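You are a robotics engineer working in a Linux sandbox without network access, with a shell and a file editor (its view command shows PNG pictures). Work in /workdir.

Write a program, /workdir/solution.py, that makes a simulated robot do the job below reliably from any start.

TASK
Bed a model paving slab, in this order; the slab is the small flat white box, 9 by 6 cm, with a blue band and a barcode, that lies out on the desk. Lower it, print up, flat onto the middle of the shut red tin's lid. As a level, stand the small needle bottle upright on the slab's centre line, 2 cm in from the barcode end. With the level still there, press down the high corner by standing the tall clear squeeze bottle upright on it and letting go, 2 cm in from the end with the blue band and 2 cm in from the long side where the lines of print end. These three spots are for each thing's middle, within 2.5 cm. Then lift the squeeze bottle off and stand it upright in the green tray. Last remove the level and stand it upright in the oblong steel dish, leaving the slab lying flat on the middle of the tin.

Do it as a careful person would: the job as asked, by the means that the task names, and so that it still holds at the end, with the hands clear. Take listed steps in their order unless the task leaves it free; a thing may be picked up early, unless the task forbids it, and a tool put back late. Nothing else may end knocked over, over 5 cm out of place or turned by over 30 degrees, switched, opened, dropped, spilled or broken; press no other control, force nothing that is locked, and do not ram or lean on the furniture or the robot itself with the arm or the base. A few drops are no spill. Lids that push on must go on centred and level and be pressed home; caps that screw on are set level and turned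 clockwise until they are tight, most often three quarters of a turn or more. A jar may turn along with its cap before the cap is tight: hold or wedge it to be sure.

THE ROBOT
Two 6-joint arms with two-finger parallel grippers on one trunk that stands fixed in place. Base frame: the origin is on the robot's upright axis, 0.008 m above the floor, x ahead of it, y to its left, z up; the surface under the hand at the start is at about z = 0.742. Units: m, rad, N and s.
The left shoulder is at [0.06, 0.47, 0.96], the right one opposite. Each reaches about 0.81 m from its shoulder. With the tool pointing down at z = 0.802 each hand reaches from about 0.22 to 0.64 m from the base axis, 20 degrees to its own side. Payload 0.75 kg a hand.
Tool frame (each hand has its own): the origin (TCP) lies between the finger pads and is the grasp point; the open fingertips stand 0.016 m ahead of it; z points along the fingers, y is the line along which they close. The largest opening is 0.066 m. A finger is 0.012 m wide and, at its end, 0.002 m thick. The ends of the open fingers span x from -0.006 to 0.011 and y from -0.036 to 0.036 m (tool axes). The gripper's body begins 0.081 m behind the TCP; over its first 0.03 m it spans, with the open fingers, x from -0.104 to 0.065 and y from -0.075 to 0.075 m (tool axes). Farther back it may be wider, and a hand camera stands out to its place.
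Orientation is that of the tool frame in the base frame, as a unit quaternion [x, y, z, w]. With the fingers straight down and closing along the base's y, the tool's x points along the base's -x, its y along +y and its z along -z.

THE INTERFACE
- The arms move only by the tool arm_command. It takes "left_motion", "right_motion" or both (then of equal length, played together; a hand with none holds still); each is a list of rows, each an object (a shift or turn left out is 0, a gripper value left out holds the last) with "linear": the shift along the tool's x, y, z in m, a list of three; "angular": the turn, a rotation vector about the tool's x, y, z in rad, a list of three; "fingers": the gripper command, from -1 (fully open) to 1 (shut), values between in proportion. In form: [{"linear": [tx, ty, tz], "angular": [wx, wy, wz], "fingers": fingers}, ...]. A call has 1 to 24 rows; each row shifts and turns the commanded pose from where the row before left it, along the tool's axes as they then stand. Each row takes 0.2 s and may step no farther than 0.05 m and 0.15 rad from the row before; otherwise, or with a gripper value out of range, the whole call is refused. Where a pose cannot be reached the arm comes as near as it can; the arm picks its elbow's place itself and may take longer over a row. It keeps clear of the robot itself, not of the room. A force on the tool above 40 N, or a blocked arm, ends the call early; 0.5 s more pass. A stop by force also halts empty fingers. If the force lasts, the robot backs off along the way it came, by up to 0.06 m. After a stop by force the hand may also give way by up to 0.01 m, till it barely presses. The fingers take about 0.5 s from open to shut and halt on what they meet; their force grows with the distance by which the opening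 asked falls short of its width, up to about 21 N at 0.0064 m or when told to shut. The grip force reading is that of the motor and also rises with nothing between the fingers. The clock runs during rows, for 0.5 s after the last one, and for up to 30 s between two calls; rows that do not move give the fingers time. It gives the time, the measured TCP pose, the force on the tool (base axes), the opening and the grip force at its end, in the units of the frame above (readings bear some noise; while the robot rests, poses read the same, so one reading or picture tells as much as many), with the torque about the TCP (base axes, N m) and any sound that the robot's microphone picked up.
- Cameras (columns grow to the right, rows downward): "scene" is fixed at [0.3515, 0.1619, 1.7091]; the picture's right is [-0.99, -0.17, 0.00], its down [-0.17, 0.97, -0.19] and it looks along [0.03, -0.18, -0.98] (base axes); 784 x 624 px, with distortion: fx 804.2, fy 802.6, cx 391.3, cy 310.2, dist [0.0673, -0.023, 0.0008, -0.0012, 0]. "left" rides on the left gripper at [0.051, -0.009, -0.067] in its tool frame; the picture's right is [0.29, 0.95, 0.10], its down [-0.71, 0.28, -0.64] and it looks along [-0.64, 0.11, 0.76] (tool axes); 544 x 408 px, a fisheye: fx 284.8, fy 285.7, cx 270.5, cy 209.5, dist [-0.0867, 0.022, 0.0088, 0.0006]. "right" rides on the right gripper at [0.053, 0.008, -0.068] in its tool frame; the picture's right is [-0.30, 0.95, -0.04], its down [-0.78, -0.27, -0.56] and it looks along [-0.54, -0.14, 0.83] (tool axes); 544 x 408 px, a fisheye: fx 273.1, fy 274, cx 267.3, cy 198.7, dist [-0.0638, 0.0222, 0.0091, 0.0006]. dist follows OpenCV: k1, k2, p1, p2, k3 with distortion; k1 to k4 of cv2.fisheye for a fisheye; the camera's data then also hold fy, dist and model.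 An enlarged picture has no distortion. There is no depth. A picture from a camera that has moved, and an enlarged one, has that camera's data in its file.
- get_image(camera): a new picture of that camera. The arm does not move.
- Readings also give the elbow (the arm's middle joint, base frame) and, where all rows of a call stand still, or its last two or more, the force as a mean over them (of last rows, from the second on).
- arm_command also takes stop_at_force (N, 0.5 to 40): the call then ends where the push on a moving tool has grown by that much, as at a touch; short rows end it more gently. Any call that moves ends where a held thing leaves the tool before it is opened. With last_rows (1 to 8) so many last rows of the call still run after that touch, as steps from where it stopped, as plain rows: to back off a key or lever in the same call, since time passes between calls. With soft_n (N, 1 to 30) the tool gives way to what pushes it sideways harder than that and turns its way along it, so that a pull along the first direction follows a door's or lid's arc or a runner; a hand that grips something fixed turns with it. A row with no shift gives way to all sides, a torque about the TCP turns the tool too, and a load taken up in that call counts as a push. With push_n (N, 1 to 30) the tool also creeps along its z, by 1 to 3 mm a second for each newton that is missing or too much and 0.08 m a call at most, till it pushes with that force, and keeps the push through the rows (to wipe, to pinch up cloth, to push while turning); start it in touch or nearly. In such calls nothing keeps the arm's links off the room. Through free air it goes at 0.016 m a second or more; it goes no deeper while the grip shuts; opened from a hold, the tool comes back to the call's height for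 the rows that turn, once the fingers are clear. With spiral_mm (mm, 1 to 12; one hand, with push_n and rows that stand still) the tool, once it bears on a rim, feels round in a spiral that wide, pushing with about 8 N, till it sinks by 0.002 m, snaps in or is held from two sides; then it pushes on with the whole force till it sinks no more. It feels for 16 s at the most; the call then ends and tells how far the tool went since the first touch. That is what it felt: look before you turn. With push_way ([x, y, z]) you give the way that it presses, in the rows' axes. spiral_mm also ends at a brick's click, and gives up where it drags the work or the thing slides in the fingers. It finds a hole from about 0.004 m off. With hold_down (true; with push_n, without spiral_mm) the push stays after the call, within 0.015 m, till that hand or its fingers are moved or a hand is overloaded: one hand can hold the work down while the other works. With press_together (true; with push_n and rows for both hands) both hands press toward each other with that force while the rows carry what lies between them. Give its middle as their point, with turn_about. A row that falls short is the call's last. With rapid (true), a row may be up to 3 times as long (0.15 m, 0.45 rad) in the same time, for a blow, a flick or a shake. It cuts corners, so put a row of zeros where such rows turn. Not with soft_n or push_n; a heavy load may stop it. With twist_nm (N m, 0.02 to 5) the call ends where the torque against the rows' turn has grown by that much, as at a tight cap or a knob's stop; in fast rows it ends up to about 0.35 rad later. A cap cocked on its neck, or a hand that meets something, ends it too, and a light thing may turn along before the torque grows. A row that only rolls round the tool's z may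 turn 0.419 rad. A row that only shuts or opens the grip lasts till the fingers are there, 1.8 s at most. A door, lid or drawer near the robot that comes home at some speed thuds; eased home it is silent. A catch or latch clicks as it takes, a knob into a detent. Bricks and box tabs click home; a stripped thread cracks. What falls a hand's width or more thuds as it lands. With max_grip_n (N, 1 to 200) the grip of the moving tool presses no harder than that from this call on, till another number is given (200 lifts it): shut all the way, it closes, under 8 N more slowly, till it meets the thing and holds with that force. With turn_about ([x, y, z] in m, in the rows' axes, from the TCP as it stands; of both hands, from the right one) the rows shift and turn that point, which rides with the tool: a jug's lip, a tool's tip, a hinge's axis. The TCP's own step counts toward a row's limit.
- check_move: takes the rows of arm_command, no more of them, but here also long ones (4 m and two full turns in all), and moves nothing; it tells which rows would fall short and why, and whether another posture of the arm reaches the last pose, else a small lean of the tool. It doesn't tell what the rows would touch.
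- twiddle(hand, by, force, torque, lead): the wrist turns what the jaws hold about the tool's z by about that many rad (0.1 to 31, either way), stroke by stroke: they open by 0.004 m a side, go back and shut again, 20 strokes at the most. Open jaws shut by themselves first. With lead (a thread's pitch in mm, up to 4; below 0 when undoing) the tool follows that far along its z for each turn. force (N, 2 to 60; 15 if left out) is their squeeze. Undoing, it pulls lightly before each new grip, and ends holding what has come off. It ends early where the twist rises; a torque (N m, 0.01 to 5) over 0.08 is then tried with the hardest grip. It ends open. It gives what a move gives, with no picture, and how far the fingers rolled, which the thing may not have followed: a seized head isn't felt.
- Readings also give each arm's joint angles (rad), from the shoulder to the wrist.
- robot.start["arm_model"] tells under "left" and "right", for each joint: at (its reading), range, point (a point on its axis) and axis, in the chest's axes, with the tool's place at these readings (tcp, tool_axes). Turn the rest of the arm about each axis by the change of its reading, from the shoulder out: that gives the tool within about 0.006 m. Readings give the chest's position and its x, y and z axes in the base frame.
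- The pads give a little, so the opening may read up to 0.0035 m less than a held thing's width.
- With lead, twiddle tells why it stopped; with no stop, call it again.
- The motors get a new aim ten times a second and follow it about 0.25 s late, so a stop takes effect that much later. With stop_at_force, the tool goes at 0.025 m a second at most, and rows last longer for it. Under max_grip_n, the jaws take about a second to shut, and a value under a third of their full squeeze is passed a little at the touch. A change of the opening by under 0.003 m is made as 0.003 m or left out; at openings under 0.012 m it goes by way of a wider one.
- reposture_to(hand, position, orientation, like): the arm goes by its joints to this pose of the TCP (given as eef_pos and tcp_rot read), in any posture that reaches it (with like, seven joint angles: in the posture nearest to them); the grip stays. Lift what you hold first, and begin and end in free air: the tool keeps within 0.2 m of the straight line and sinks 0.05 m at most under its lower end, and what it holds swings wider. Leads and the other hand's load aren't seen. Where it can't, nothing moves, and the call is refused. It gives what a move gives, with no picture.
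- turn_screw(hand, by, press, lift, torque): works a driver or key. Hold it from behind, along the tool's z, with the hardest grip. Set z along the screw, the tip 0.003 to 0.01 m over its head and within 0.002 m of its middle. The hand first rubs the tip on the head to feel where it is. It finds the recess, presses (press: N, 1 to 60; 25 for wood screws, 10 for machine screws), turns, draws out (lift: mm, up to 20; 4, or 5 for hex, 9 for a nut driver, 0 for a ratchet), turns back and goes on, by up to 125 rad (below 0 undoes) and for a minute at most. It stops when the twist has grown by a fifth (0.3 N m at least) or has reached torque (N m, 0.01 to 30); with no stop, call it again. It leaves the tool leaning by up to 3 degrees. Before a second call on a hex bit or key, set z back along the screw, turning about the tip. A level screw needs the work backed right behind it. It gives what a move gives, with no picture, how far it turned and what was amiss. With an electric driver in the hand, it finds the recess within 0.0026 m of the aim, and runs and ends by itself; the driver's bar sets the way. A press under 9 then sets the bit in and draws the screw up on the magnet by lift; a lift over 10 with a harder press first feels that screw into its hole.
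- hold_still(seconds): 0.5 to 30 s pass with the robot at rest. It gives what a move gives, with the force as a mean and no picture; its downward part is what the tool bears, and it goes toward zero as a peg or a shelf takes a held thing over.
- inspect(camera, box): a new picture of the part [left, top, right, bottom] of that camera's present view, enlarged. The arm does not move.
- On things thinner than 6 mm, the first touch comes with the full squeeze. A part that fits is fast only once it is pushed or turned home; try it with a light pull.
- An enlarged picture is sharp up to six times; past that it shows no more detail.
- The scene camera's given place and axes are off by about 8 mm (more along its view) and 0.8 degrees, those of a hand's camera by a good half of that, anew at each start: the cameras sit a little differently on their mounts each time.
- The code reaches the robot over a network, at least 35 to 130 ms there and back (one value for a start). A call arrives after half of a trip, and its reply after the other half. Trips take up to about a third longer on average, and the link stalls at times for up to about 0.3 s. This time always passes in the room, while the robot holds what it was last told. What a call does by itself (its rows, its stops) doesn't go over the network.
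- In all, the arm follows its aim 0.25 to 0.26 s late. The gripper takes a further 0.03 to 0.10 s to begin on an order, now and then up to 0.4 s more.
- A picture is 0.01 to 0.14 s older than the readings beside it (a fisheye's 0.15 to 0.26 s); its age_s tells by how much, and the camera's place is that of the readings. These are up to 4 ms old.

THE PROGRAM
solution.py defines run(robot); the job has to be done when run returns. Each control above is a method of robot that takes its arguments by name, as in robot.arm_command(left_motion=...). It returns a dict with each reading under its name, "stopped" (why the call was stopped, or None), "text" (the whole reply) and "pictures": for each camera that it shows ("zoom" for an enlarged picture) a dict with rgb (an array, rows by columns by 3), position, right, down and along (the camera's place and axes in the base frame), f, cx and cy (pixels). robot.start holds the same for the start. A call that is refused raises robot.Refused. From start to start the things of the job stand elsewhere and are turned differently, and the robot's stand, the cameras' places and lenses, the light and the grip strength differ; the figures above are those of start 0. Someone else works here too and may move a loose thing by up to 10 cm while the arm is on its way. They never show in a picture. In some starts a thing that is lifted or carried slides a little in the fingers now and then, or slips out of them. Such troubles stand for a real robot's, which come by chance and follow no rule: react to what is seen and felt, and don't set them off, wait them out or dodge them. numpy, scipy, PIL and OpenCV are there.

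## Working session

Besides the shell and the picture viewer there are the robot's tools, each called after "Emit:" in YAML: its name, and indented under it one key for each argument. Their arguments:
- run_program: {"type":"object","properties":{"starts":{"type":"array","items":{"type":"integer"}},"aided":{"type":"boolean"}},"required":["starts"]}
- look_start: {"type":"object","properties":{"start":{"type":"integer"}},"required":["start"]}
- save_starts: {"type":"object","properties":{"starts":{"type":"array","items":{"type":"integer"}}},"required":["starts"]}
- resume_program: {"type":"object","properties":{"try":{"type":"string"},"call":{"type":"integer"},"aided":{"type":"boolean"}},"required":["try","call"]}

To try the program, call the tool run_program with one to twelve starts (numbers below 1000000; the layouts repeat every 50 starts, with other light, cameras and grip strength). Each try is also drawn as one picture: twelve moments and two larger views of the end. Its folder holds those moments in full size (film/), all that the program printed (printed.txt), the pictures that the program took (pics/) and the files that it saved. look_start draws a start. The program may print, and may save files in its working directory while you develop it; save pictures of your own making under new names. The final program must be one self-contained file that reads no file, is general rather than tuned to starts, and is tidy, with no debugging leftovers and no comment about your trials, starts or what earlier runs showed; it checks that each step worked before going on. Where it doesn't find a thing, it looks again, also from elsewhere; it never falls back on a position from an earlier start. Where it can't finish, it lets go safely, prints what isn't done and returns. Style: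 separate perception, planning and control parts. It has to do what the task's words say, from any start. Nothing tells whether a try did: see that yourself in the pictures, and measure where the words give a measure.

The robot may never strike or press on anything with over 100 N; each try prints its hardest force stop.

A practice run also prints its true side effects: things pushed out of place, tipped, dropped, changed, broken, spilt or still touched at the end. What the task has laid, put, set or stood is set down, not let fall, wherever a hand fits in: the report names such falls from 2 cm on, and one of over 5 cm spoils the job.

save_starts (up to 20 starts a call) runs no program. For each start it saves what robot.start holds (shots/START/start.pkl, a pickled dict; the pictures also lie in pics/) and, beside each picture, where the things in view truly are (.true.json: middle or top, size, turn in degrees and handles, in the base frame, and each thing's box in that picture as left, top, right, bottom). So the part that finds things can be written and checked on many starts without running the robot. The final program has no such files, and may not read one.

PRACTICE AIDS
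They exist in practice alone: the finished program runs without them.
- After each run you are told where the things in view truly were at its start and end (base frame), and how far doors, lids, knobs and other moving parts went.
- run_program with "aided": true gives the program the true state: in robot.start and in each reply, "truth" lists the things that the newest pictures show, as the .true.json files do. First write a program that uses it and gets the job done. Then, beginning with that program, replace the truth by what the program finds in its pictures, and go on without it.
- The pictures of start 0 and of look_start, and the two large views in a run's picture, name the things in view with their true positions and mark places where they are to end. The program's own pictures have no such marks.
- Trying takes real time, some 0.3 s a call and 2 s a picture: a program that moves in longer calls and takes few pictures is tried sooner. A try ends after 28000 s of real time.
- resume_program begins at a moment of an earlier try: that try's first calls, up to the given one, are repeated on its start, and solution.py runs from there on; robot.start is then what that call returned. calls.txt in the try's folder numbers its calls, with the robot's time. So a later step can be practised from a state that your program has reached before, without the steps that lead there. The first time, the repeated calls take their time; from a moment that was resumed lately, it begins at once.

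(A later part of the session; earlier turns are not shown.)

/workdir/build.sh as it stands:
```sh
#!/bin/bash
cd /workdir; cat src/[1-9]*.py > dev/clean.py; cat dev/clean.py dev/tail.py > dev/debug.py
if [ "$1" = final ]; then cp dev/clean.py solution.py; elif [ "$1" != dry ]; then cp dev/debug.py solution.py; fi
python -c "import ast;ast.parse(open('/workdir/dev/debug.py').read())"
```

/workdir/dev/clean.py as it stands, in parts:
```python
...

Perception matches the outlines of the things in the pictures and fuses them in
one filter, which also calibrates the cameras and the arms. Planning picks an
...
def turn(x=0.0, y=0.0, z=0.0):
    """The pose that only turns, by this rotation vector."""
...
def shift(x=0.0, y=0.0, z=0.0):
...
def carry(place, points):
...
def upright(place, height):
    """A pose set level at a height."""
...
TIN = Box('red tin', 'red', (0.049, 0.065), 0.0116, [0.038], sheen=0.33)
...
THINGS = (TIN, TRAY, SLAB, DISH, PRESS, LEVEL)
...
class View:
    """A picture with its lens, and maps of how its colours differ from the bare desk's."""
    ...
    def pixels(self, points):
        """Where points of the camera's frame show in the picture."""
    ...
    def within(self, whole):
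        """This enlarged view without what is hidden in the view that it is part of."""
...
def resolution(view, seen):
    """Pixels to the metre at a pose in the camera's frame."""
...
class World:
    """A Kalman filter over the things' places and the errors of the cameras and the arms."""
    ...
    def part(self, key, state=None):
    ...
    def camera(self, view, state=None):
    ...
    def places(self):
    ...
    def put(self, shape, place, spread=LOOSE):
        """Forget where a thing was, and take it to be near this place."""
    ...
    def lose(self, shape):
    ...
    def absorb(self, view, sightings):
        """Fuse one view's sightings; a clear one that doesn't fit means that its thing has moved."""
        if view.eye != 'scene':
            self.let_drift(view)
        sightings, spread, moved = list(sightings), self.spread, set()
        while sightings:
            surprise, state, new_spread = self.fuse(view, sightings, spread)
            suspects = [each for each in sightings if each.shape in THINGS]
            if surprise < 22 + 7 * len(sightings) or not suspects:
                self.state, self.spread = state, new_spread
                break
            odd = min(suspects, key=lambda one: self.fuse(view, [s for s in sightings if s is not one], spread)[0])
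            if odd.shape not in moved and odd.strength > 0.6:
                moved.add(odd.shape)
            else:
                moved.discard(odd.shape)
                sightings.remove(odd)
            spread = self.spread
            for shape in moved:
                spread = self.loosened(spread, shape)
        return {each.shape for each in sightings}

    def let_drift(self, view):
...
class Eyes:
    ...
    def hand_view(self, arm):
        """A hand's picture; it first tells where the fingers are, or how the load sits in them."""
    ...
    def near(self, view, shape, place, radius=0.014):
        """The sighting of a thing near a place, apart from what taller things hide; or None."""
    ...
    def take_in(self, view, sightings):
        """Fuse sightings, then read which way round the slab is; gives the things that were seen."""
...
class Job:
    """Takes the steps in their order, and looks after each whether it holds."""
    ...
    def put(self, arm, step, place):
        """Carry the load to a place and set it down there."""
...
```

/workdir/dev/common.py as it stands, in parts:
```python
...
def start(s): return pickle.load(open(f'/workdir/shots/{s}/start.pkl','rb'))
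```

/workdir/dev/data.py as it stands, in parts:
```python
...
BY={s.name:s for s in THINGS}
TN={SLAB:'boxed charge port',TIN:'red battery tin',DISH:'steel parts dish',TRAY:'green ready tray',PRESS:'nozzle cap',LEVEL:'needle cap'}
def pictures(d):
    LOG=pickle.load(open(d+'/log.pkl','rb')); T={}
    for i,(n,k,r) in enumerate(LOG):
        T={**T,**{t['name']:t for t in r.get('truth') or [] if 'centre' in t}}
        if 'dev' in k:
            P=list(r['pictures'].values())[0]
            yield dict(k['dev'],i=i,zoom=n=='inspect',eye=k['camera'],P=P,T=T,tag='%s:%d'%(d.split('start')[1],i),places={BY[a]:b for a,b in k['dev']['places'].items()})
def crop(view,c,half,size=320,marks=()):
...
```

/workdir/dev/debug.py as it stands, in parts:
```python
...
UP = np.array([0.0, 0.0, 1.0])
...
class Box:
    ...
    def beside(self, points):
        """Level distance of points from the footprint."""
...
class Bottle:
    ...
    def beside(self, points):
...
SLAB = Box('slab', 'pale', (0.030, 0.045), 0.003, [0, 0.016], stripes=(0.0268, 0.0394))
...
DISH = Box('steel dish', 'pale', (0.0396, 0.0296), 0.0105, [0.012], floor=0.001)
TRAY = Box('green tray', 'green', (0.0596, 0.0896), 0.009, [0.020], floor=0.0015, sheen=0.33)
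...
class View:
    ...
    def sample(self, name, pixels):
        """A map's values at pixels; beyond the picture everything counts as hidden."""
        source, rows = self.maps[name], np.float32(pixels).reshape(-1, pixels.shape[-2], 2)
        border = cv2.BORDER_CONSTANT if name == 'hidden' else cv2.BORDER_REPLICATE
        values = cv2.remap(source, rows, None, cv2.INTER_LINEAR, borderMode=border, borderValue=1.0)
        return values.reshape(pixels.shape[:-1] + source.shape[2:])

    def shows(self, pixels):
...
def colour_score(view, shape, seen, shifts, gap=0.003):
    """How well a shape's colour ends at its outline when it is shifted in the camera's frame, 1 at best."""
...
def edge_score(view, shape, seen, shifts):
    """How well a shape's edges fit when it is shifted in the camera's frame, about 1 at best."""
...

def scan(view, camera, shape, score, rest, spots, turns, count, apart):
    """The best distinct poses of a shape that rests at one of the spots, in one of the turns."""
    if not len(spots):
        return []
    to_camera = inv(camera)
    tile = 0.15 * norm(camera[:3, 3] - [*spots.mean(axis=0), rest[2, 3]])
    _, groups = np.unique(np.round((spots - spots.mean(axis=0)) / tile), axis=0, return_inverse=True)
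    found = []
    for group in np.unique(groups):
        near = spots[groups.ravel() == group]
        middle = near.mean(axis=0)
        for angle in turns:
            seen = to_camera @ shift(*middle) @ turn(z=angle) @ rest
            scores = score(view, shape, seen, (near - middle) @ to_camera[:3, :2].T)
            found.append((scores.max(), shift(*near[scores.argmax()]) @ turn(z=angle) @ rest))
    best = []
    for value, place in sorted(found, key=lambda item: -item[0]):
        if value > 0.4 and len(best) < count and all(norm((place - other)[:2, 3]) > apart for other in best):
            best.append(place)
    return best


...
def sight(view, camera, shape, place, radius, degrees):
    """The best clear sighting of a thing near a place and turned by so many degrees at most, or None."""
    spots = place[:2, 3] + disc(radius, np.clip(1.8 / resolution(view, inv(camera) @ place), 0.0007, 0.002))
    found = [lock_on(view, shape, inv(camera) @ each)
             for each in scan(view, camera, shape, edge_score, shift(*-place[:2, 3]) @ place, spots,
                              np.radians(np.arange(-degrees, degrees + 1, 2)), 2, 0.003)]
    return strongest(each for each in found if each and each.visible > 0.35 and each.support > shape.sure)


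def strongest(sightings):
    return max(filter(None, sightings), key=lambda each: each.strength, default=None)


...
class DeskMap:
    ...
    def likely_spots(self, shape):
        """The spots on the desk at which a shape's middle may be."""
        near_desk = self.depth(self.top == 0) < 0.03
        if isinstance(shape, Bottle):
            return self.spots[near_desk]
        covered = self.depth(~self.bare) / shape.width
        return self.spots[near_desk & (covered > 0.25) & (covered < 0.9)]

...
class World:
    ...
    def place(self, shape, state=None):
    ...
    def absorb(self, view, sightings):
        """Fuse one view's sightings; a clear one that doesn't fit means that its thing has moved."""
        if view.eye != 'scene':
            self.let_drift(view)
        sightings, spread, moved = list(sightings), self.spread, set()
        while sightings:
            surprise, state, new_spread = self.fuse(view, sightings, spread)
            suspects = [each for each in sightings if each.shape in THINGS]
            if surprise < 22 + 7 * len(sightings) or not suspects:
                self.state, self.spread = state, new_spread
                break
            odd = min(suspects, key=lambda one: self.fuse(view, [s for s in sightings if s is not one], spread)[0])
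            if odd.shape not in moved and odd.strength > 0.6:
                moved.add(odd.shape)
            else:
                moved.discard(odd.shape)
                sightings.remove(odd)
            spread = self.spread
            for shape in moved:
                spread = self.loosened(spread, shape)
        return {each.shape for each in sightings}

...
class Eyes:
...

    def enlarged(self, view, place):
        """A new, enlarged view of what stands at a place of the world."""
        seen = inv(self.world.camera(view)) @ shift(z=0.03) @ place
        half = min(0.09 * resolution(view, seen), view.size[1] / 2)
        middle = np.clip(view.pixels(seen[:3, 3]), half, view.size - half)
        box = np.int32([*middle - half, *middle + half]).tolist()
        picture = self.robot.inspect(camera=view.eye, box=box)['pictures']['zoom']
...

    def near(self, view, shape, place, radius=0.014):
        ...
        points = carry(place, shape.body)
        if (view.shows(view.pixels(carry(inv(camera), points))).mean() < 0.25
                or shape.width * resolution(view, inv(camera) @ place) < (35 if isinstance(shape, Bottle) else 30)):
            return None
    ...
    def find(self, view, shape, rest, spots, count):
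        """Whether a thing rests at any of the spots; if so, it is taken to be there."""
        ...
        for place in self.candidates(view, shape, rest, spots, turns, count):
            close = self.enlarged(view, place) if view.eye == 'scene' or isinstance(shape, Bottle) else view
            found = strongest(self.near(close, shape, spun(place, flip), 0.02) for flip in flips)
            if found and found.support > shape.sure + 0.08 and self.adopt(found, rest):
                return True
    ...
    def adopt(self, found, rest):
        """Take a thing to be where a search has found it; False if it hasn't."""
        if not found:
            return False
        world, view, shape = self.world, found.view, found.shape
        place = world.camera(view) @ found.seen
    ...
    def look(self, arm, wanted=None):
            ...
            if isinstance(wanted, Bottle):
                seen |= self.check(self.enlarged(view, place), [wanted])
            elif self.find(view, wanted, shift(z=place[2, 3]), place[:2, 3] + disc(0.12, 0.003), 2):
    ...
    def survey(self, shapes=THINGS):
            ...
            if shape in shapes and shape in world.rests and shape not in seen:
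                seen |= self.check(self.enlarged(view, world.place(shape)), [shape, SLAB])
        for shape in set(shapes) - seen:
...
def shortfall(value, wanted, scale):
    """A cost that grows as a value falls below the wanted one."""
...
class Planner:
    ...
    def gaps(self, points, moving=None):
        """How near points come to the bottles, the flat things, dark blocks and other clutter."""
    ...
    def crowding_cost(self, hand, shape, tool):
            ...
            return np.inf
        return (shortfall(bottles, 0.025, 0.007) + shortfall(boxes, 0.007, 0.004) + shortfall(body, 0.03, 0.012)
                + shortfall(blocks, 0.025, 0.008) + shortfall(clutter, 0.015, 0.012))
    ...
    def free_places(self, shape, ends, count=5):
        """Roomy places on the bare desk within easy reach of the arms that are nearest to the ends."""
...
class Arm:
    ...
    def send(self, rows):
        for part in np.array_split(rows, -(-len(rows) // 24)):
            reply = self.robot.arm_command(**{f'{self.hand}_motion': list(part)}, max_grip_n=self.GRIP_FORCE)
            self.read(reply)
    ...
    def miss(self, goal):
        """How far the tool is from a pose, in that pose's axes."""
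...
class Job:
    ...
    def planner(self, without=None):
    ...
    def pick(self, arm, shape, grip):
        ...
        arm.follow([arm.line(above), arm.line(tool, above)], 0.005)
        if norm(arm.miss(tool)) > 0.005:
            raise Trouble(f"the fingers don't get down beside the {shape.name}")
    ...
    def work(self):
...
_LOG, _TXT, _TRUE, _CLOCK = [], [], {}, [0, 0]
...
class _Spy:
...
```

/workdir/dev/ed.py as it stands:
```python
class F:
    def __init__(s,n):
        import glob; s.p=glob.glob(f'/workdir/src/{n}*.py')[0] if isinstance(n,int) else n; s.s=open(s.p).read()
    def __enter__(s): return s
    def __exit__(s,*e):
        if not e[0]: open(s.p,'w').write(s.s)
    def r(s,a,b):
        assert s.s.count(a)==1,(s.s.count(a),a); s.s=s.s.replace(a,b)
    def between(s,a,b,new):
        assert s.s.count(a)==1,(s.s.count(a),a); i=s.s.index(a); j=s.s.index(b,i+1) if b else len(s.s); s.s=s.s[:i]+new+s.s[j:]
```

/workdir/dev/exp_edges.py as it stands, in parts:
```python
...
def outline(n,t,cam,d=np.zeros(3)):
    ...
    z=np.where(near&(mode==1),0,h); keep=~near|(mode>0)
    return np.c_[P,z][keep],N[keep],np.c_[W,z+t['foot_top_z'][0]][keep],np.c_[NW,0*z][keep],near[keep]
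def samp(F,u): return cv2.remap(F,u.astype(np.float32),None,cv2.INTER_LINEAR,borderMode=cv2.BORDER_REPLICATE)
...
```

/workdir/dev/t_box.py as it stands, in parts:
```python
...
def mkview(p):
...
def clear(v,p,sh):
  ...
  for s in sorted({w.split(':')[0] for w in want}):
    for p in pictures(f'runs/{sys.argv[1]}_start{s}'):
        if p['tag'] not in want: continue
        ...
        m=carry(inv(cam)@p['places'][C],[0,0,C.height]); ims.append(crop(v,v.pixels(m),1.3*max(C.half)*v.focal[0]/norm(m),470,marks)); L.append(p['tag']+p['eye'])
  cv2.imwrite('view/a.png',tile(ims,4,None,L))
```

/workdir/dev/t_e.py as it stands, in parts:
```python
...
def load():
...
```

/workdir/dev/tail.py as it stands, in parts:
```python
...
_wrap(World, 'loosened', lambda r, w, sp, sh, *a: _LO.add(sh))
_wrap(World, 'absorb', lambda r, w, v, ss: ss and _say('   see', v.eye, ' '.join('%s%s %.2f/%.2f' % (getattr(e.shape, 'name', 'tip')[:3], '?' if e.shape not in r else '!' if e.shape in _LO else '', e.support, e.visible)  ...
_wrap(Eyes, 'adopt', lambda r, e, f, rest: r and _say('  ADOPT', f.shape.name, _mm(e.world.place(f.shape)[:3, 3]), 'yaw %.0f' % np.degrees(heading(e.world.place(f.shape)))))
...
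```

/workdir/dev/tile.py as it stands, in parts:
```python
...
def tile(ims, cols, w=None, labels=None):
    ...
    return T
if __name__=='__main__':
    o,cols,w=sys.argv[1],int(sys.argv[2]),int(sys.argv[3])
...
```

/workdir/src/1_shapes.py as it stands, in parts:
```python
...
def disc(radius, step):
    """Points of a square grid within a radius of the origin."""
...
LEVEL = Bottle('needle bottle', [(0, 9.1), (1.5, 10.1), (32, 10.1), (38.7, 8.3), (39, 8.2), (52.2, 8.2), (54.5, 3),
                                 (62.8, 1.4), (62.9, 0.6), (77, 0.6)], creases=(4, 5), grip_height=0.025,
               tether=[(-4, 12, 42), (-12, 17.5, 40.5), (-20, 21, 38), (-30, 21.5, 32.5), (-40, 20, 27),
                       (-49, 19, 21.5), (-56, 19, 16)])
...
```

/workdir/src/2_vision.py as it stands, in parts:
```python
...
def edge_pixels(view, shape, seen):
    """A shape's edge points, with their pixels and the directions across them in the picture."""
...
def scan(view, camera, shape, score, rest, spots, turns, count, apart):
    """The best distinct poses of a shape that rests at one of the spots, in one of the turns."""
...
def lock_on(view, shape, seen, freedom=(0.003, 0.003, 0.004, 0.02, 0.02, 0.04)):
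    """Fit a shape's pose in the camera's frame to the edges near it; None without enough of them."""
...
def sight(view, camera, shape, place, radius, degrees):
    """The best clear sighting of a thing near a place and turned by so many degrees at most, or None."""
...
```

```bash
cd /workdir && export OMP_NUM_THREADS=1 && PYTHONPATH=dev python - <<'E'
from ed import F
with F(2) as f:
    f.between("        per_side = 0.3","def colour_score",'''        self.weights = inv(np.linalg.cholesky(self.noise()))

    @property
    def strength(self):
        return self.visible * self.support

    def offsets(self, seen, points):
        return np.sum((self.view.pixels(carry(seen, points)) - self.pixels) * self.normals, axis=-1)

    def noise(self):
        """The edges' covariance: they err singly, in runs, side by side, and with the shape's size and tilt."""
        index, middle = np.arange(len(self.points)), self.points.mean(axis=0)
        warps = np.array([1.012 * np.eye(3), turn(x=0.012)[:3, :3], turn(y=0.012)[:3, :3]])
        flaws = self.offsets(self.seen, middle + (self.points - middle) @ warps) - self.offsets(self.seen, self.points)
        per_side = 0.4 + self.shape.blur * resolution(self.view, self.seen)
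        return (0.2 * np.eye(len(index)) + 0.4 * np.exp(-np.abs(index - index[:, None]) / 8) + 0.16
                + per_side ** 2 * np.exp(4 * (self.normals @ self.normals.T - 1)) + flaws.T @ flaws)

    def misfit(self, seen):
        """How far the edges lie off the outline at a pose, in standard deviations."""
        return self.weights @ self.offsets(seen, self.points)


''')
    f.r('''            self.let_drift(view)
''','''            self.let_drift(view)
        for each in sightings:
            if each.shape in THINGS:
                self.spread[self.slots[each.shape], self.slots[each.shape]] += 0.0003 ** 2
''')
with F(3) as f:
    f.r("(35 if isinstance(shape, Bottle) else 30)","(42 if isinstance(shape, Bottle) else 25)")
E
./build.sh dry
cat > dev/t_ekf.py <<'E'
from t_box import *
import clean
class R: pass
S=[0]; LO=set(); f0=World.fuse; l0=World.loosened
def fuse(*a):
    r=f0(*a); S.append(r[0]); return r
def lo(w,sp,sh,*a): LO.add(sh); return l0(w,sp,sh,*a)
World.fuse=fuse; World.loosened=lo
for s in sys.argv[2:]:
    d=f'runs/{sys.argv[1]}_start{s}'; r=R(); r.start=start(int(s)%50) if int(s)<40 else pickle.load(open(d+'/log.pkl','rb'))[0][2]
    j=Job(r); w,e=j.world,j.eyes; SS=[]; n=0
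    for p in pictures(d):
        r.get_image=lambda camera:{'pictures':{camera:p['P']}}
        arm=j.arms.get(p['eye'])
        if p['zoom']: v=View(p['P'],p['eye'],p['reading'],1.25).within(wide)
        elif arm:
            arm.reading,arm.opening,arm.load,arm.held=p['reading'],p['opening'],p['load'] and BY[p['load']],p['held']
            if arm.load: w.lose(arm.load)
            v=wide=e.hand_view(arm)
        else: v=wide=View(p['P'],'scene')
        n+=not p['zoom']
        rel={sh:w.camera(v)@inv(p['camera'])@pl for sh,pl in p['places'].items()}
        for sh,pl in p['places'].items():
            if sh not in w.rests: w.put(sh,upright(rel[sh],pl[2,3]),*([] if n==1 else [[.002,.002,.03]]))
        ss=[e.near(v,sh,rel[sh]) for sh in rel if not (p['zoom'] and norm(v.pixels((inv(p['camera'])@shift(z=.03)@p['places'][sh])[:3,3])-v.size/2)>100)]
        ss=list(filter(None,ss)); LO.clear(); S.clear(); seen=e.take_in(v,ss)
        if ss: SS.append(S[0]/(22+7*len(ss)))
        if LO: print(p['tag'],p['eye'],'z'*p['zoom'],' '.join('%s%s %.2f/%.2f'%(x.shape.name[:3],'?' if x.shape not in seen else '!'*(x.shape in LO),x.support,x.visible) for x in ss),'S %.0f'%S[0])
    print(s,'surprise',np.percentile(SS,[0,50,90,100]),' '.join('%s%s'%(sh.name[:3],np.int32(np.round((pl[:2,3]-p['T'][TN[sh]]['centre'][:2])*1e3)).tolist()) for sh,pl in w.places().items() if TN[sh] in p['T']),'desk %.1f'%(1e3*(w.part('desk')[0]-p['T'][TN[TIN]]['foot_top_z'][0])))
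E
(python dev/t_ekf.py 011 2 4 13 37 > /tmp/a.txt & python dev/t_ekf.py 011 5 7 8 ; python dev/t_ekf.py 010 0 6; wait; cat /tmp/a.txt)
```

```text
5 surprise [-0.22  0.04  0.16  3.88] red[-1, 4] gre[-3, 5] ste[0, 5] sla[-1, 5] squ[-2, 5] nee[-1, 5] desk 1.0
7:7 scene z ste! 0.91/1.00 S 46
7:12 scene  red 1.00/1.00 gre 1.00/1.00 ste! 0.97/1.00 S 56
7 surprise [-0.04  0.    0.67  1.57] red[-13, 4] sla[296, 127] ste[-11, 4] squ[-13, 6] nee[-11, 4] desk 1.8
8 surprise [0.   0.04 0.11 0.21] red[-9, 4] gre[-9, 4] ste[-10, 5] squ[-9, 5] nee[-10, 4] desk -0.1
0 surprise [-0.09  0.05  0.14  0.87] red[-1, -3] gre[0, -1] ste[1, -3] sla[0, -3] squ[0, -2] nee[0, -4] desk 0.3
6:128 right  red? 0.74/0.46 sla? 0.82/0.39 nee? 0.71/1.00 S 259
6 surprise [-0.04  0.06  0.5   6.02] red[-1, 4] gre[0, 2] ste[0, 5] sla[1, 3] squ[0, 2] nee[-1, 5] desk 1.8
2:25 left  sla! 0.93/1.00 ste 0.97/0.51 S 8267
2 surprise [ -0.02   0.03   0.39 229.64] red[-5, 4] gre[-7, 4] sla[-3, 4] ste[-3, 1] squ[-7, 4] nee[-2, 2] desk -1.8
4:103 scene z sla 0.99/0.77 squ? 0.88/1.00 S 17685
4:110 scene z red 0.94/0.87 sla 0.99/0.77 nee 0.64/1.00 squ? 0.89/1.00 S 18029
4:113 left  red 1.00/0.87 gre 0.98/0.61 sla 0.96/0.79 squ? 0.75/1.00 S 10234
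4:114 left z red 1.00/0.88 sla 1.00/0.82 squ? 0.88/1.00 S 16648
4:118 scene z sla 0.99/0.77 squ? 0.85/1.00 S 17870
4:122 left  red 1.00/0.87 gre 0.93/0.59 sla 0.91/0.78 squ? 0.78/1.00 S 10615
4:123 left z red 1.00/0.88 sla 0.99/0.82 squ? 0.85/1.00 S 17040
4:127 scene z sla 0.99/0.77 squ? 0.85/1.00 S 17663
4:131 left  red 1.00/0.87 gre 0.98/0.61 sla 0.95/0.81 squ? 0.78/1.00 S 10878
4:132 left z red 1.00/0.88 sla 0.99/0.82 squ? 0.85/1.00 S 17043
4:136 scene z sla 0.99/0.77 squ? 0.87/1.00 S 17805
4:140 left  red 1.00/0.87 gre 0.98/0.59 sla 0.91/0.80 squ? 0.79/1.00 S 10636
4:141 left z red 1.00/0.88 sla 0.99/0.82 squ? 0.84/1.00 S 16932
4 surprise [ -0.08   0.06 394.53 496.39] red[1, 0] gre[0, -2] ste[-2, 0] sla[1, 0] nee[0, 1] squ[2, 0] desk 1.0
13 surprise [-0.02  0.02  0.13  0.24] red[2, -7] gre[5, -9] ste[0, -7] squ[5, -6] nee[1, -9] sla[2, -7] desk -1.1
37:5 scene z gre! 0.90/0.68 S 99
37:15 scene  red 1.00/1.00 gre! 1.00/1.00 sla 0.96/1.00 ste 0.78/1.00 S 102
37 surprise [-0.04  0.03  0.14  3.42] red[-7, 3] gre[-9, 9] ste[-5, 4] squ[-8, 7] nee[-3, 4] sla[-8, 4] desk -1.2
```

```bash
cd /workdir && export OMP_NUM_THREADS=1 && cat > dev/show.py <<'E'
from t_box import *
ims=[];L=[]
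for a in sys.argv[1:]:
    run,s,i,n=a.split(':'); sh=eval(n)
    for p in pictures(f'runs/{int(run):03d}_start{s}'):
        if p['i']!=int(i): continue
        v=View(p['P'],p['eye'],None,1.25) if p['zoom'] else mkview(p); pl=p['places'][sh]; v=clear(v,p,sh); cam=p['camera']
        c=scan(v,cam,sh,edge_score,shift(*-pl[:2,3])@pl,pl[:2,3]+disc(.014,.001),(0,),1,.003)
        e=lock_on(v,sh,inv(cam)@(c+[pl])[0]); seen=e.seen if e else inv(cam)@pl
        v.maps['rgb'][v.maps['hidden']>0,2]+=50; v.maps['rgb']=v.maps['rgb'].clip(0,255)
        px=edge_pixels(v,sh,seen)[1]; lo,hi=px.clip(0,v.size).min(0),px.clip(0,v.size).max(0)
        ims.append(crop(v,(lo+hi)/2,(hi-lo).max()*.6+15,400,[(px,(255,0,255))]+([(e.pixels,(0,255,0))] if e else []))); L.append(a+(' %.2f/%.2f c%d'%(e.support,e.visible,len(c)) if e else ''))
cv2.imwrite('view/a.png',tile(ims,min(4,len(ims)),None,L))
E
python dev/show.py 11:7:12:SLAB 11:7:7:DISH 11:37:5:TRAY 10:6:128:LEVEL 11:13:54:LEVEL 11:13:55:LEVEL 11:37:48:LEVEL 11:8:31:TIN; grep "ADOPT\|sla" runs/011_start7/trace.txt | head -12 | cut -c1-100
```

```text
  4    8.8   ADOPT red tin [433.6, 93.7, 0.0] yaw 98
  5    8.8   ADOPT green tray [587.3, 237.0, 0.0] yaw 94
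  6    8.8    see scene sla? 0.96/1.00 S=0
  8    8.8    see scene sla 0.79/0.61 S=7
  8    8.8   ADOPT slab [777.1, -17.8, 0.0] yaw 3
  9    8.8   ADOPT steel dish [373.8, -176.6, 0.0] yaw -96
 10    8.8   ADOPT squeeze bottle [391.2, 208.4, 0.0] yaw 0
 11    8.8   ADOPT needle bottle [436.0, -261.9, 0.0] yaw 94
 11    8.8 survey missing [] desk 0.7495 red[-12, 3] sla[302, 124] ste[-4, 5] squ[-12, 4] nee[-10, 2
 11    8.8 TAKE red[-12, 3] sla[302, 124] ste[-4, 5] squ[-12, 4] nee[-10, 2]
 11    8.8 PLAN slab None cost inf None
 11    8.8 TROUBLE no way to move the slab to its place
```

View /workdir/view/a.png

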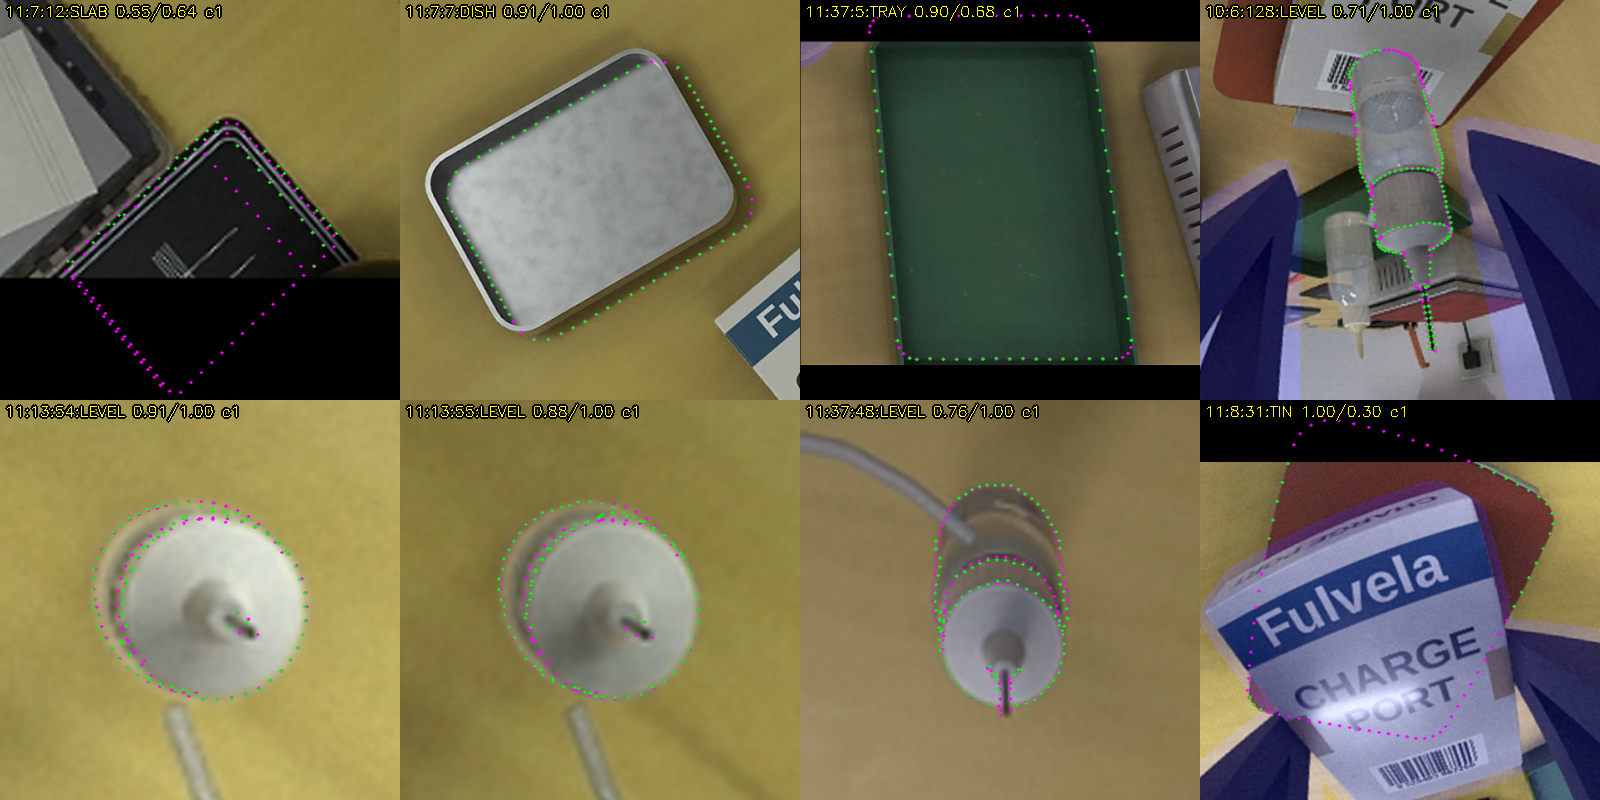

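```bash
cd /workdir && dev/tr 11 2 36 44 'zzz' | cut -c1-130; ls runs/011_start2/film | tr '\n' ' '; ls runs/011_start2/pics | tail -8 | tr '\n' ' '; python dev/tile.py view/a.png 3 560 $(ls runs/011_start2/film/*.png | tail -2) $(ls runs/011_start2/pics/*.png | tail -1)
```

```text
36 go l err [-0.0,-0.3,-0.1] q [0,-3,8,1,-10,-5] z 73.0
36 reach miss [0.0,-0.3,0.1] [5.4,-3.0,-2.8] at [449.9,-31.7,73.0]
37 see left sla 0.94/1.00 S=-8
38 go l err [1.2,-1.8,2.4] q [2,6,-22,-13,12,17] z 42.6
39 go l err [-1.4,0.3,-1.4] q [-1,-3,10,0,-6,-1] z 38.8
39 reach miss [1.9,-0.0,0.4] [1.6,1.6,2.9] at [467.1,-34.7,38.8]
40 see left sla 0.94/1.00 S=-3
41 go l err [-1.5,-3.4,6.1] q [-3,-7,-8,-12,7,15] z 27.2
41 TROUBLE the fingers don't get down beside the slab
41 FREE_HANDS red[-2,5] gre[-2,6] sla[-1,4] ste[-1,3] squ[-3,6] nee[0,3]
42 TRUE boxed charge port [0.493,-0.047,0.759] yaw 78.0 tilt 0
42 go l err [-0.1,0.2,-5.0] q [-1,14,-12,0,10,2] z 91.5
43 go l err [-1.5,-0.3,-1.0] q [0,4,-6,-8,9,6] z 239.0
44 go l err [2.8,1.1,-3.4] q [10,1,11,4,-9,6] z 235.5
00_0s.png 01_9s.png 02_28s.png 03_43s.png 04_56s.png 05_64s.png 06_79s.png 07_91s.png 08_99s.png 09_124s.png 10_132s.png 11_144s.png 078_zoom.json 078_zoom.png 082_left.json 082_left.png 085_left.json 085_left.png 088_left.json 088_left.png 
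```

View /workdir/view/a.png

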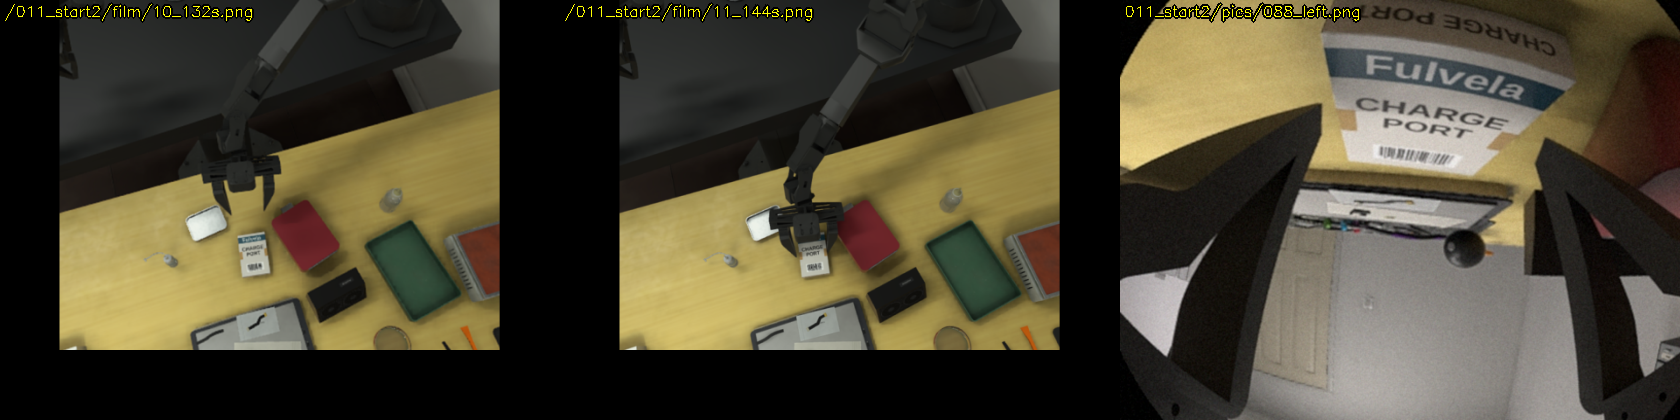

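```bash
cd /workdir && export OMP_NUM_THREADS=1 && PYTHONPATH=dev python - <<'E'
from ed import F
with F(2) as f:
    f.r('''        values = cv2.remap(source, rows, None, cv2.INTER_LINEAR, borderMode=border, borderValue=1.0)
        return values.reshape(''','''        values = [cv2.remap(source, part, None, cv2.INTER_LINEAR, borderMode=border, borderValue=1.0)
                  for part in np.array_split(rows, 1 + len(rows) // 30000)]
        return np.concatenate(values).reshape(''')
    f.r('''def scan(view''','''def match_score(view, shape, seen, shifts):
    """The edge score; for a flat thing its colour counts too, which tells its rim from its foot."""
    score = edge_score(view, shape, seen, shifts)
    return score + 0.4 * colour_score(view, shape, seen, shifts, 0.002) if isinstance(shape, Box) else score


def scan(view''')
    f.between("    found = [lock_on(view, shape, inv(camera) @ each)","def strongest",'''    found = [lock_on(view, shape, inv(camera) @ each)
             for each in scan(view, camera, shape, match_score, shift(*-place[:2, 3]) @ place, spots,
                              np.radians(np.arange(-degrees, degrees + 1, 2)), 2, 0.003)]
    found = [each for each in found if each and each.strength > 0.22 and each.support > shape.sure]
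    return max(found, key=lambda each: match_score(view, shape, each.seen, [(0, 0, 0)])[0], default=None)


''')
    f.r("surprise < 22 + 7 * len(sightings)","surprise < 18 + 5 * len(sightings)")
with F(3) as f:
    f.r('''    def enlarged(self, view, place):
        """A new, enlarged view of what stands at a place of the world."""
        seen = inv(self.world.camera(view)) @ shift(z=0.03) @ place
        half = min(0.09 * resolution(view, seen), view.size[1] / 2)
''','''    def enlarged(self, view, shape, place):
        """A new, enlarged view of a thing at a place and of what is next to it."""
        seen = inv(self.world.camera(view)) @ place @ shift(z=shape.height / 2)
        reach = norm(shape.hull - shape.height / 2 * UP, axis=1).max() + 0.03
        half = min(reach * resolution(view, seen), 0.45 * view.focal[0])
''')
    f.r('''        if (view.shows(view.pixels(carry(inv(camera), points))).mean() < 0.25
                or shape.width * resolution(view, inv(camera) @ place) < (42 if isinstance(shape, Bottle) else 25)):''','''        if (view.shows(view.pixels(carry(inv(camera), points))).mean() < 0.15
                or resolution(view, inv(camera) @ place) < (1300 if isinstance(shape, Bottle) else 450)):''')
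    f.r("self.enlarged(view, place) if view.eye","self.enlarged(view, shape, place) if view.eye")
    f.r("self.enlarged(view, place), [wanted]","self.enlarged(view, wanted, place), [wanted]")
    f.r("self.enlarged(view, world.place(shape))","self.enlarged(view, shape, world.place(shape))")
    f.r("if found and found.support > shape.sure + 0.08 and self.adopt(found, rest):","if found and found.support > shape.sure + 0.1 and found.visible > 0.45 and self.adopt(found, rest):")
    f.between("        if isinstance(shape, Bottle):\n            for other",None,'''        return isinstance(shape, Bottle) and (self.find_on_top(view, shape)
                                              or self.find(view, shape, shape.lying, spots, 4))

    def find_on_top(self, view, bottle):
        """Whether a bottle stands on or in one of the flat things; if so, it is taken to be there."""
        for box in (SLAB, DISH, TRAY, TIN):
            if box in self.world.rests:
                top = self.world.place(box) @ shift(z=box.floor)
                found = self.near(self.enlarged(view, TRAY, top), bottle, top, norm(box.half))
                if found and self.adopt(found, shift(z=top[2, 3])):
                    if box.beside(carry(inv(top), self.world.place(bottle)[:3, 3])) < 0:
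                        return True
                    self.world.lose(bottle)
        return False
''')
    f.r('''False if it hasn't."""
        if not found:
            return False
''','''False if that doesn't fit the other pictures."""
''')
with F(4) as f:
    f.r("shortfall(boxes, 0.007, 0.004)","shortfall(boxes, 0.006, 0.002)")
with F(6) as f:
    f.r('''        if norm(arm.miss(tool)) > 0.005:''','''        if np.abs(arm.miss(tool)).max() > 0.0075:''')
E
./build.sh dry
cat > dev/replay.py <<'E'
import sys,pickle; sys.path.insert(0,'/workdir/dev')
import debug; from debug import *
np.set_printoptions(precision=3,suppress=True,linewidth=200)
class End(BaseException): pass
class Replay:
    Refused=ValueError
    def __init__(s,run,start,stop=10**9):
        s.L=pickle.load(open(f'/workdir/runs/{int(run):03d}_start{start}/log.pkl','rb')); s.start=s.L[0][2]; s.i=0; s.stop=stop
    def next(s,name):
        j=s.i+1
        while j<len(s.L) and s.L[j][0]!=name and s.L[j][0]=='inspect': j+=1
        if j>=len(s.L) or j>s.stop or s.L[j][0]!=name: raise End(j,name)
        s.i=j; return s.L[j][2]
    def get_image(s,**k): return s.next('get_image')
    def arm_command(s,**k): return s.next('arm_command')
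    def inspect(s,camera,box):
        j=s.i+1; c=[]
        while j<len(s.L) and s.L[j][0]=='inspect': c.append(j); j+=1
        if not c: raise End(s.i,'inspect')
        return s.L[min(c,key=lambda j:norm(np.subtract(s.L[j][1]['box'],box)))][2]
def replay(run,start,stop=10**9):
    r=Replay(run,start,stop); j=Job(debug._Spy(r))
    try: j.work()
    except End as e: print('end',e)
    return j
if __name__=='__main__':
    j=replay(*sys.argv[1:3],int(sys.argv[3])); print('\n'.join(l[:150] for l in debug._TXT[-int(sys.argv[4]):]))
E
python - <<'E'
import sys; sys.path.insert(0,'dev')
from replay import *
j=replay(11,8,30); arm=j.arms['right']; print(arm.load and arm.load.name)
P=j.planner(); fp=P.free_places(SLAB,[arm.tool]); print([p[:2,3] for p in fp],{s.name:p[:2,3] for s,p in P.places.items()})
d=j.world.desk; im=np.dstack([d.bare*120+(d.gaps['clutter']==0)*100,np.clip(d.gaps['room']*3000,0,255),(d.gaps['block']==0)*255]).astype(np.uint8)[100:300,150:500]
from tile import tile
cv2.imwrite('view/a.png',tile([np.ascontiguousarray(im.transpose(1,0,2)[:,::-1]).repeat(2,0).repeat(2,1),np.uint8(d.view.maps['rgb'][:,:,::-1])],2))
E
(python dev/t_ekf.py 011 37 > /tmp/a.txt & python dev/t_ekf.py 010 6; wait; cat /tmp/a.txt)
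```

```text
end (31, 'get_image')
slab
[array([0.5 , 0.34]), array([0.48, 0.4 ]), array([0.44, 0.46]), array([0.44, 0.36]), array([0.44, 0.14])] {'red tin': array([0.373, 0.017]), 'green tray': array([0.626, 0.15 ]), 'steel dish': array([ 0.345, -0.211]), 'squeeze bottle': array([0.442, 0.242]), 'needle bottle': array([ 0.422, -0.263])}
6:122 right z gre 0.93/0.71 nee? 0.69/1.00 S 29
6:128 right  red 1.00/0.32 gre 0.90/0.26 sla? 0.82/0.39 nee? 0.70/1.00 S 281
6 surprise [-0.02  0.07  0.36  5.62] red[-1, 3] gre[1, 2] ste[0, 5] sla[0, 3] squ[0, 2] nee[-1, 5] desk 1.9
37:5 scene z gre! 0.90/0.68 S 100
37:15 scene  red 1.00/1.00 gre! 1.00/1.00 sla 0.96/1.00 ste 1.00/1.00 S 104
37 surprise [-0.02  0.04  0.19  3.43] red[-8, 3] gre[-10, 9] ste[-6, 3] squ[-9, 7] nee[-3, 4] sla[-8, 4] desk -1.5
```

View /workdir/view/a.png

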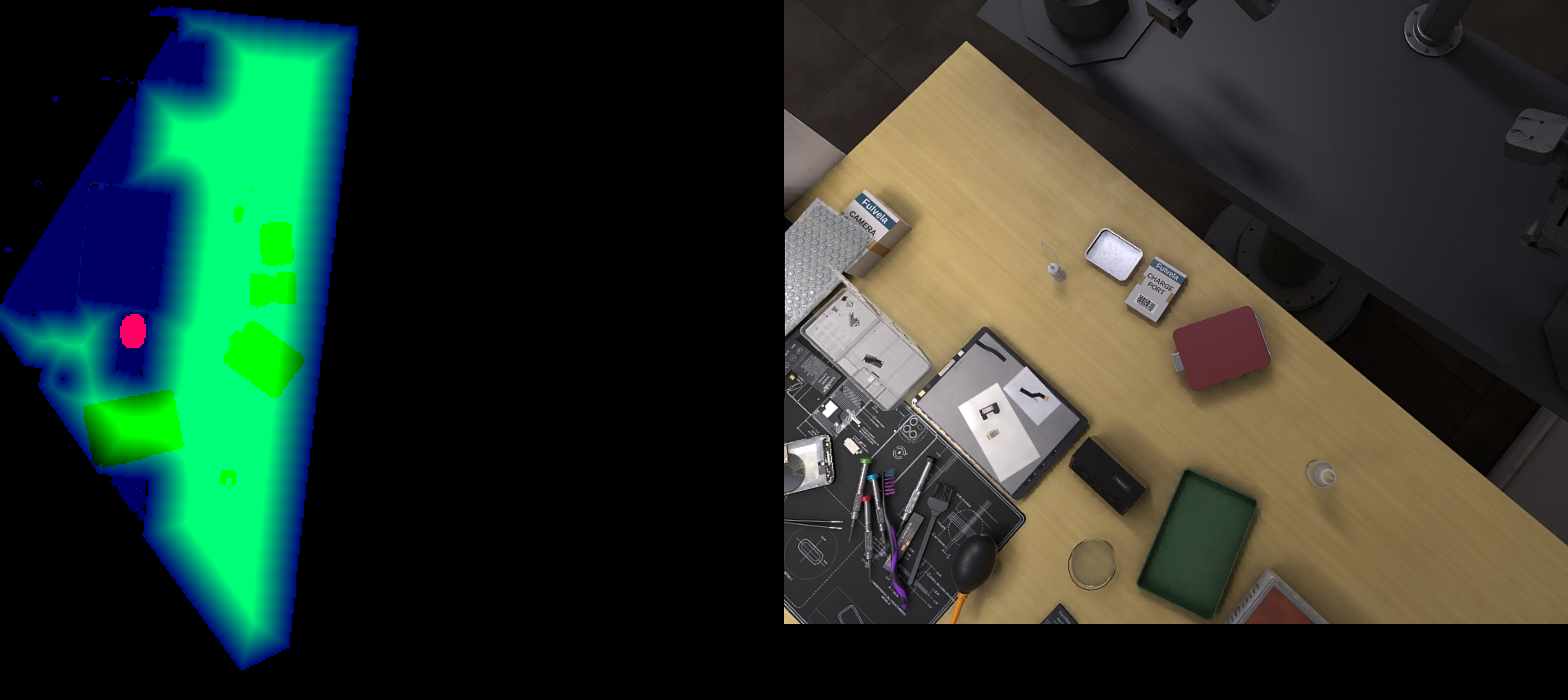

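```bash
cd /workdir && export OMP_NUM_THREADS=1 && sed -i "s/'S %.0f'%S\[0\])/'S',np.int32(S).tolist())/" dev/t_ekf.py && python dev/t_ekf.py 010 6; python - <<'E'
import sys; sys.path.insert(0,'dev')
from t_box import *
for p in pictures('runs/010_start6'):
    if p['i'] in (36,40,54,55,121,122,125,128):
        v=View(p['P'],p['eye'],None,1.25) if p['zoom'] else mkview(p); cam=p['camera']; o=[]
        for sh in (LEVEL,SLAB,TIN):
            e=sight(clear(v,p,sh),cam,sh,p['places'][sh],.014,0)
            if e: q=cam@e.seen; o+=[sh.name[:3],(q[:3,3]*1e3).round(1).tolist(),np.degrees(q[:2,2]).round(1).tolist()]
        print(p['i'],*o, p['T']['needle cap']['foot_top_z'],p['T']['boxed charge port']['foot_top_z'],p['T']['red battery tin']['foot_top_z'])
E
```

```text
6:122 right z gre 0.93/0.71 nee? 0.69/1.00 S [28, 25, 3, 28, 24, 3, 3]
6:128 right  red 1.00/0.32 gre 0.90/0.26 sla? 0.82/0.39 nee? 0.70/1.00 S [281, 265, 277, 49, 187, 49, 47, 47, 3, 49, 47, 47, 3, 3]
6 surprise [-0.02  0.07  0.36  5.62] red[-1, 3] gre[1, 2] ste[0, 5] sla[0, 3] squ[0, 2] nee[-1, 5] desk 1.9
36 nee [468.8, -246.0, 0.6] [-0.1, -0.4] [0.782, 0.819] [0.779, 0.795] [0.741, 0.777]
54 nee [407.4, 81.9, 53.6] [-0.4, 0.0] sla [384.7, 69.8, 38.4] [-0.2, -0.2] red [385.0, 71.7, -1.5] [-0.0, 0.2] [0.836, 0.873] [0.779, 0.795] [0.741, 0.777]
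55 nee [406.8, 81.8, 54.0] [0.0, 0.2] sla [384.9, 70.6, 37.8] [-0.4, -0.4] red [384.4, 71.8, -0.9] [-0.2, -0.0] [0.836, 0.873] [0.779, 0.795] [0.741, 0.777]
121 nee [405.9, 80.7, 53.6] [-0.3, 0.3] sla [383.4, 69.0, 38.1] [0.1, 0.3] red [383.1, 70.8, -1.4] [-0.1, 0.4] [0.836, 0.873] [0.779, 0.795] [0.741, 0.777]
122 nee [405.5, 80.5, 54.2] [-0.1, 0.3] sla [383.5, 69.6, 37.5] [0.0, -0.2] red [383.6, 71.9, -1.9] [0.3, -0.2] [0.836, 0.873] [0.779, 0.795] [0.741, 0.777]
125 nee [405.5, 79.4, 54.7] [-0.2, 0.1] sla [383.7, 68.5, 38.0] [0.2, 0.4] red [383.4, 70.5, -1.2] [0.2, 0.1] [0.836, 0.873] [0.779, 0.795] [0.741, 0.777]
128 nee [405.6, 79.4, 54.9] [-0.2, 0.1] sla [394.2, 73.5, 38.0] [1.5, -1.6] red [382.8, 69.6, -0.2] [0.3, 0.3] [0.836, 0.873] [0.779, 0.795] [0.741, 0.777]
```

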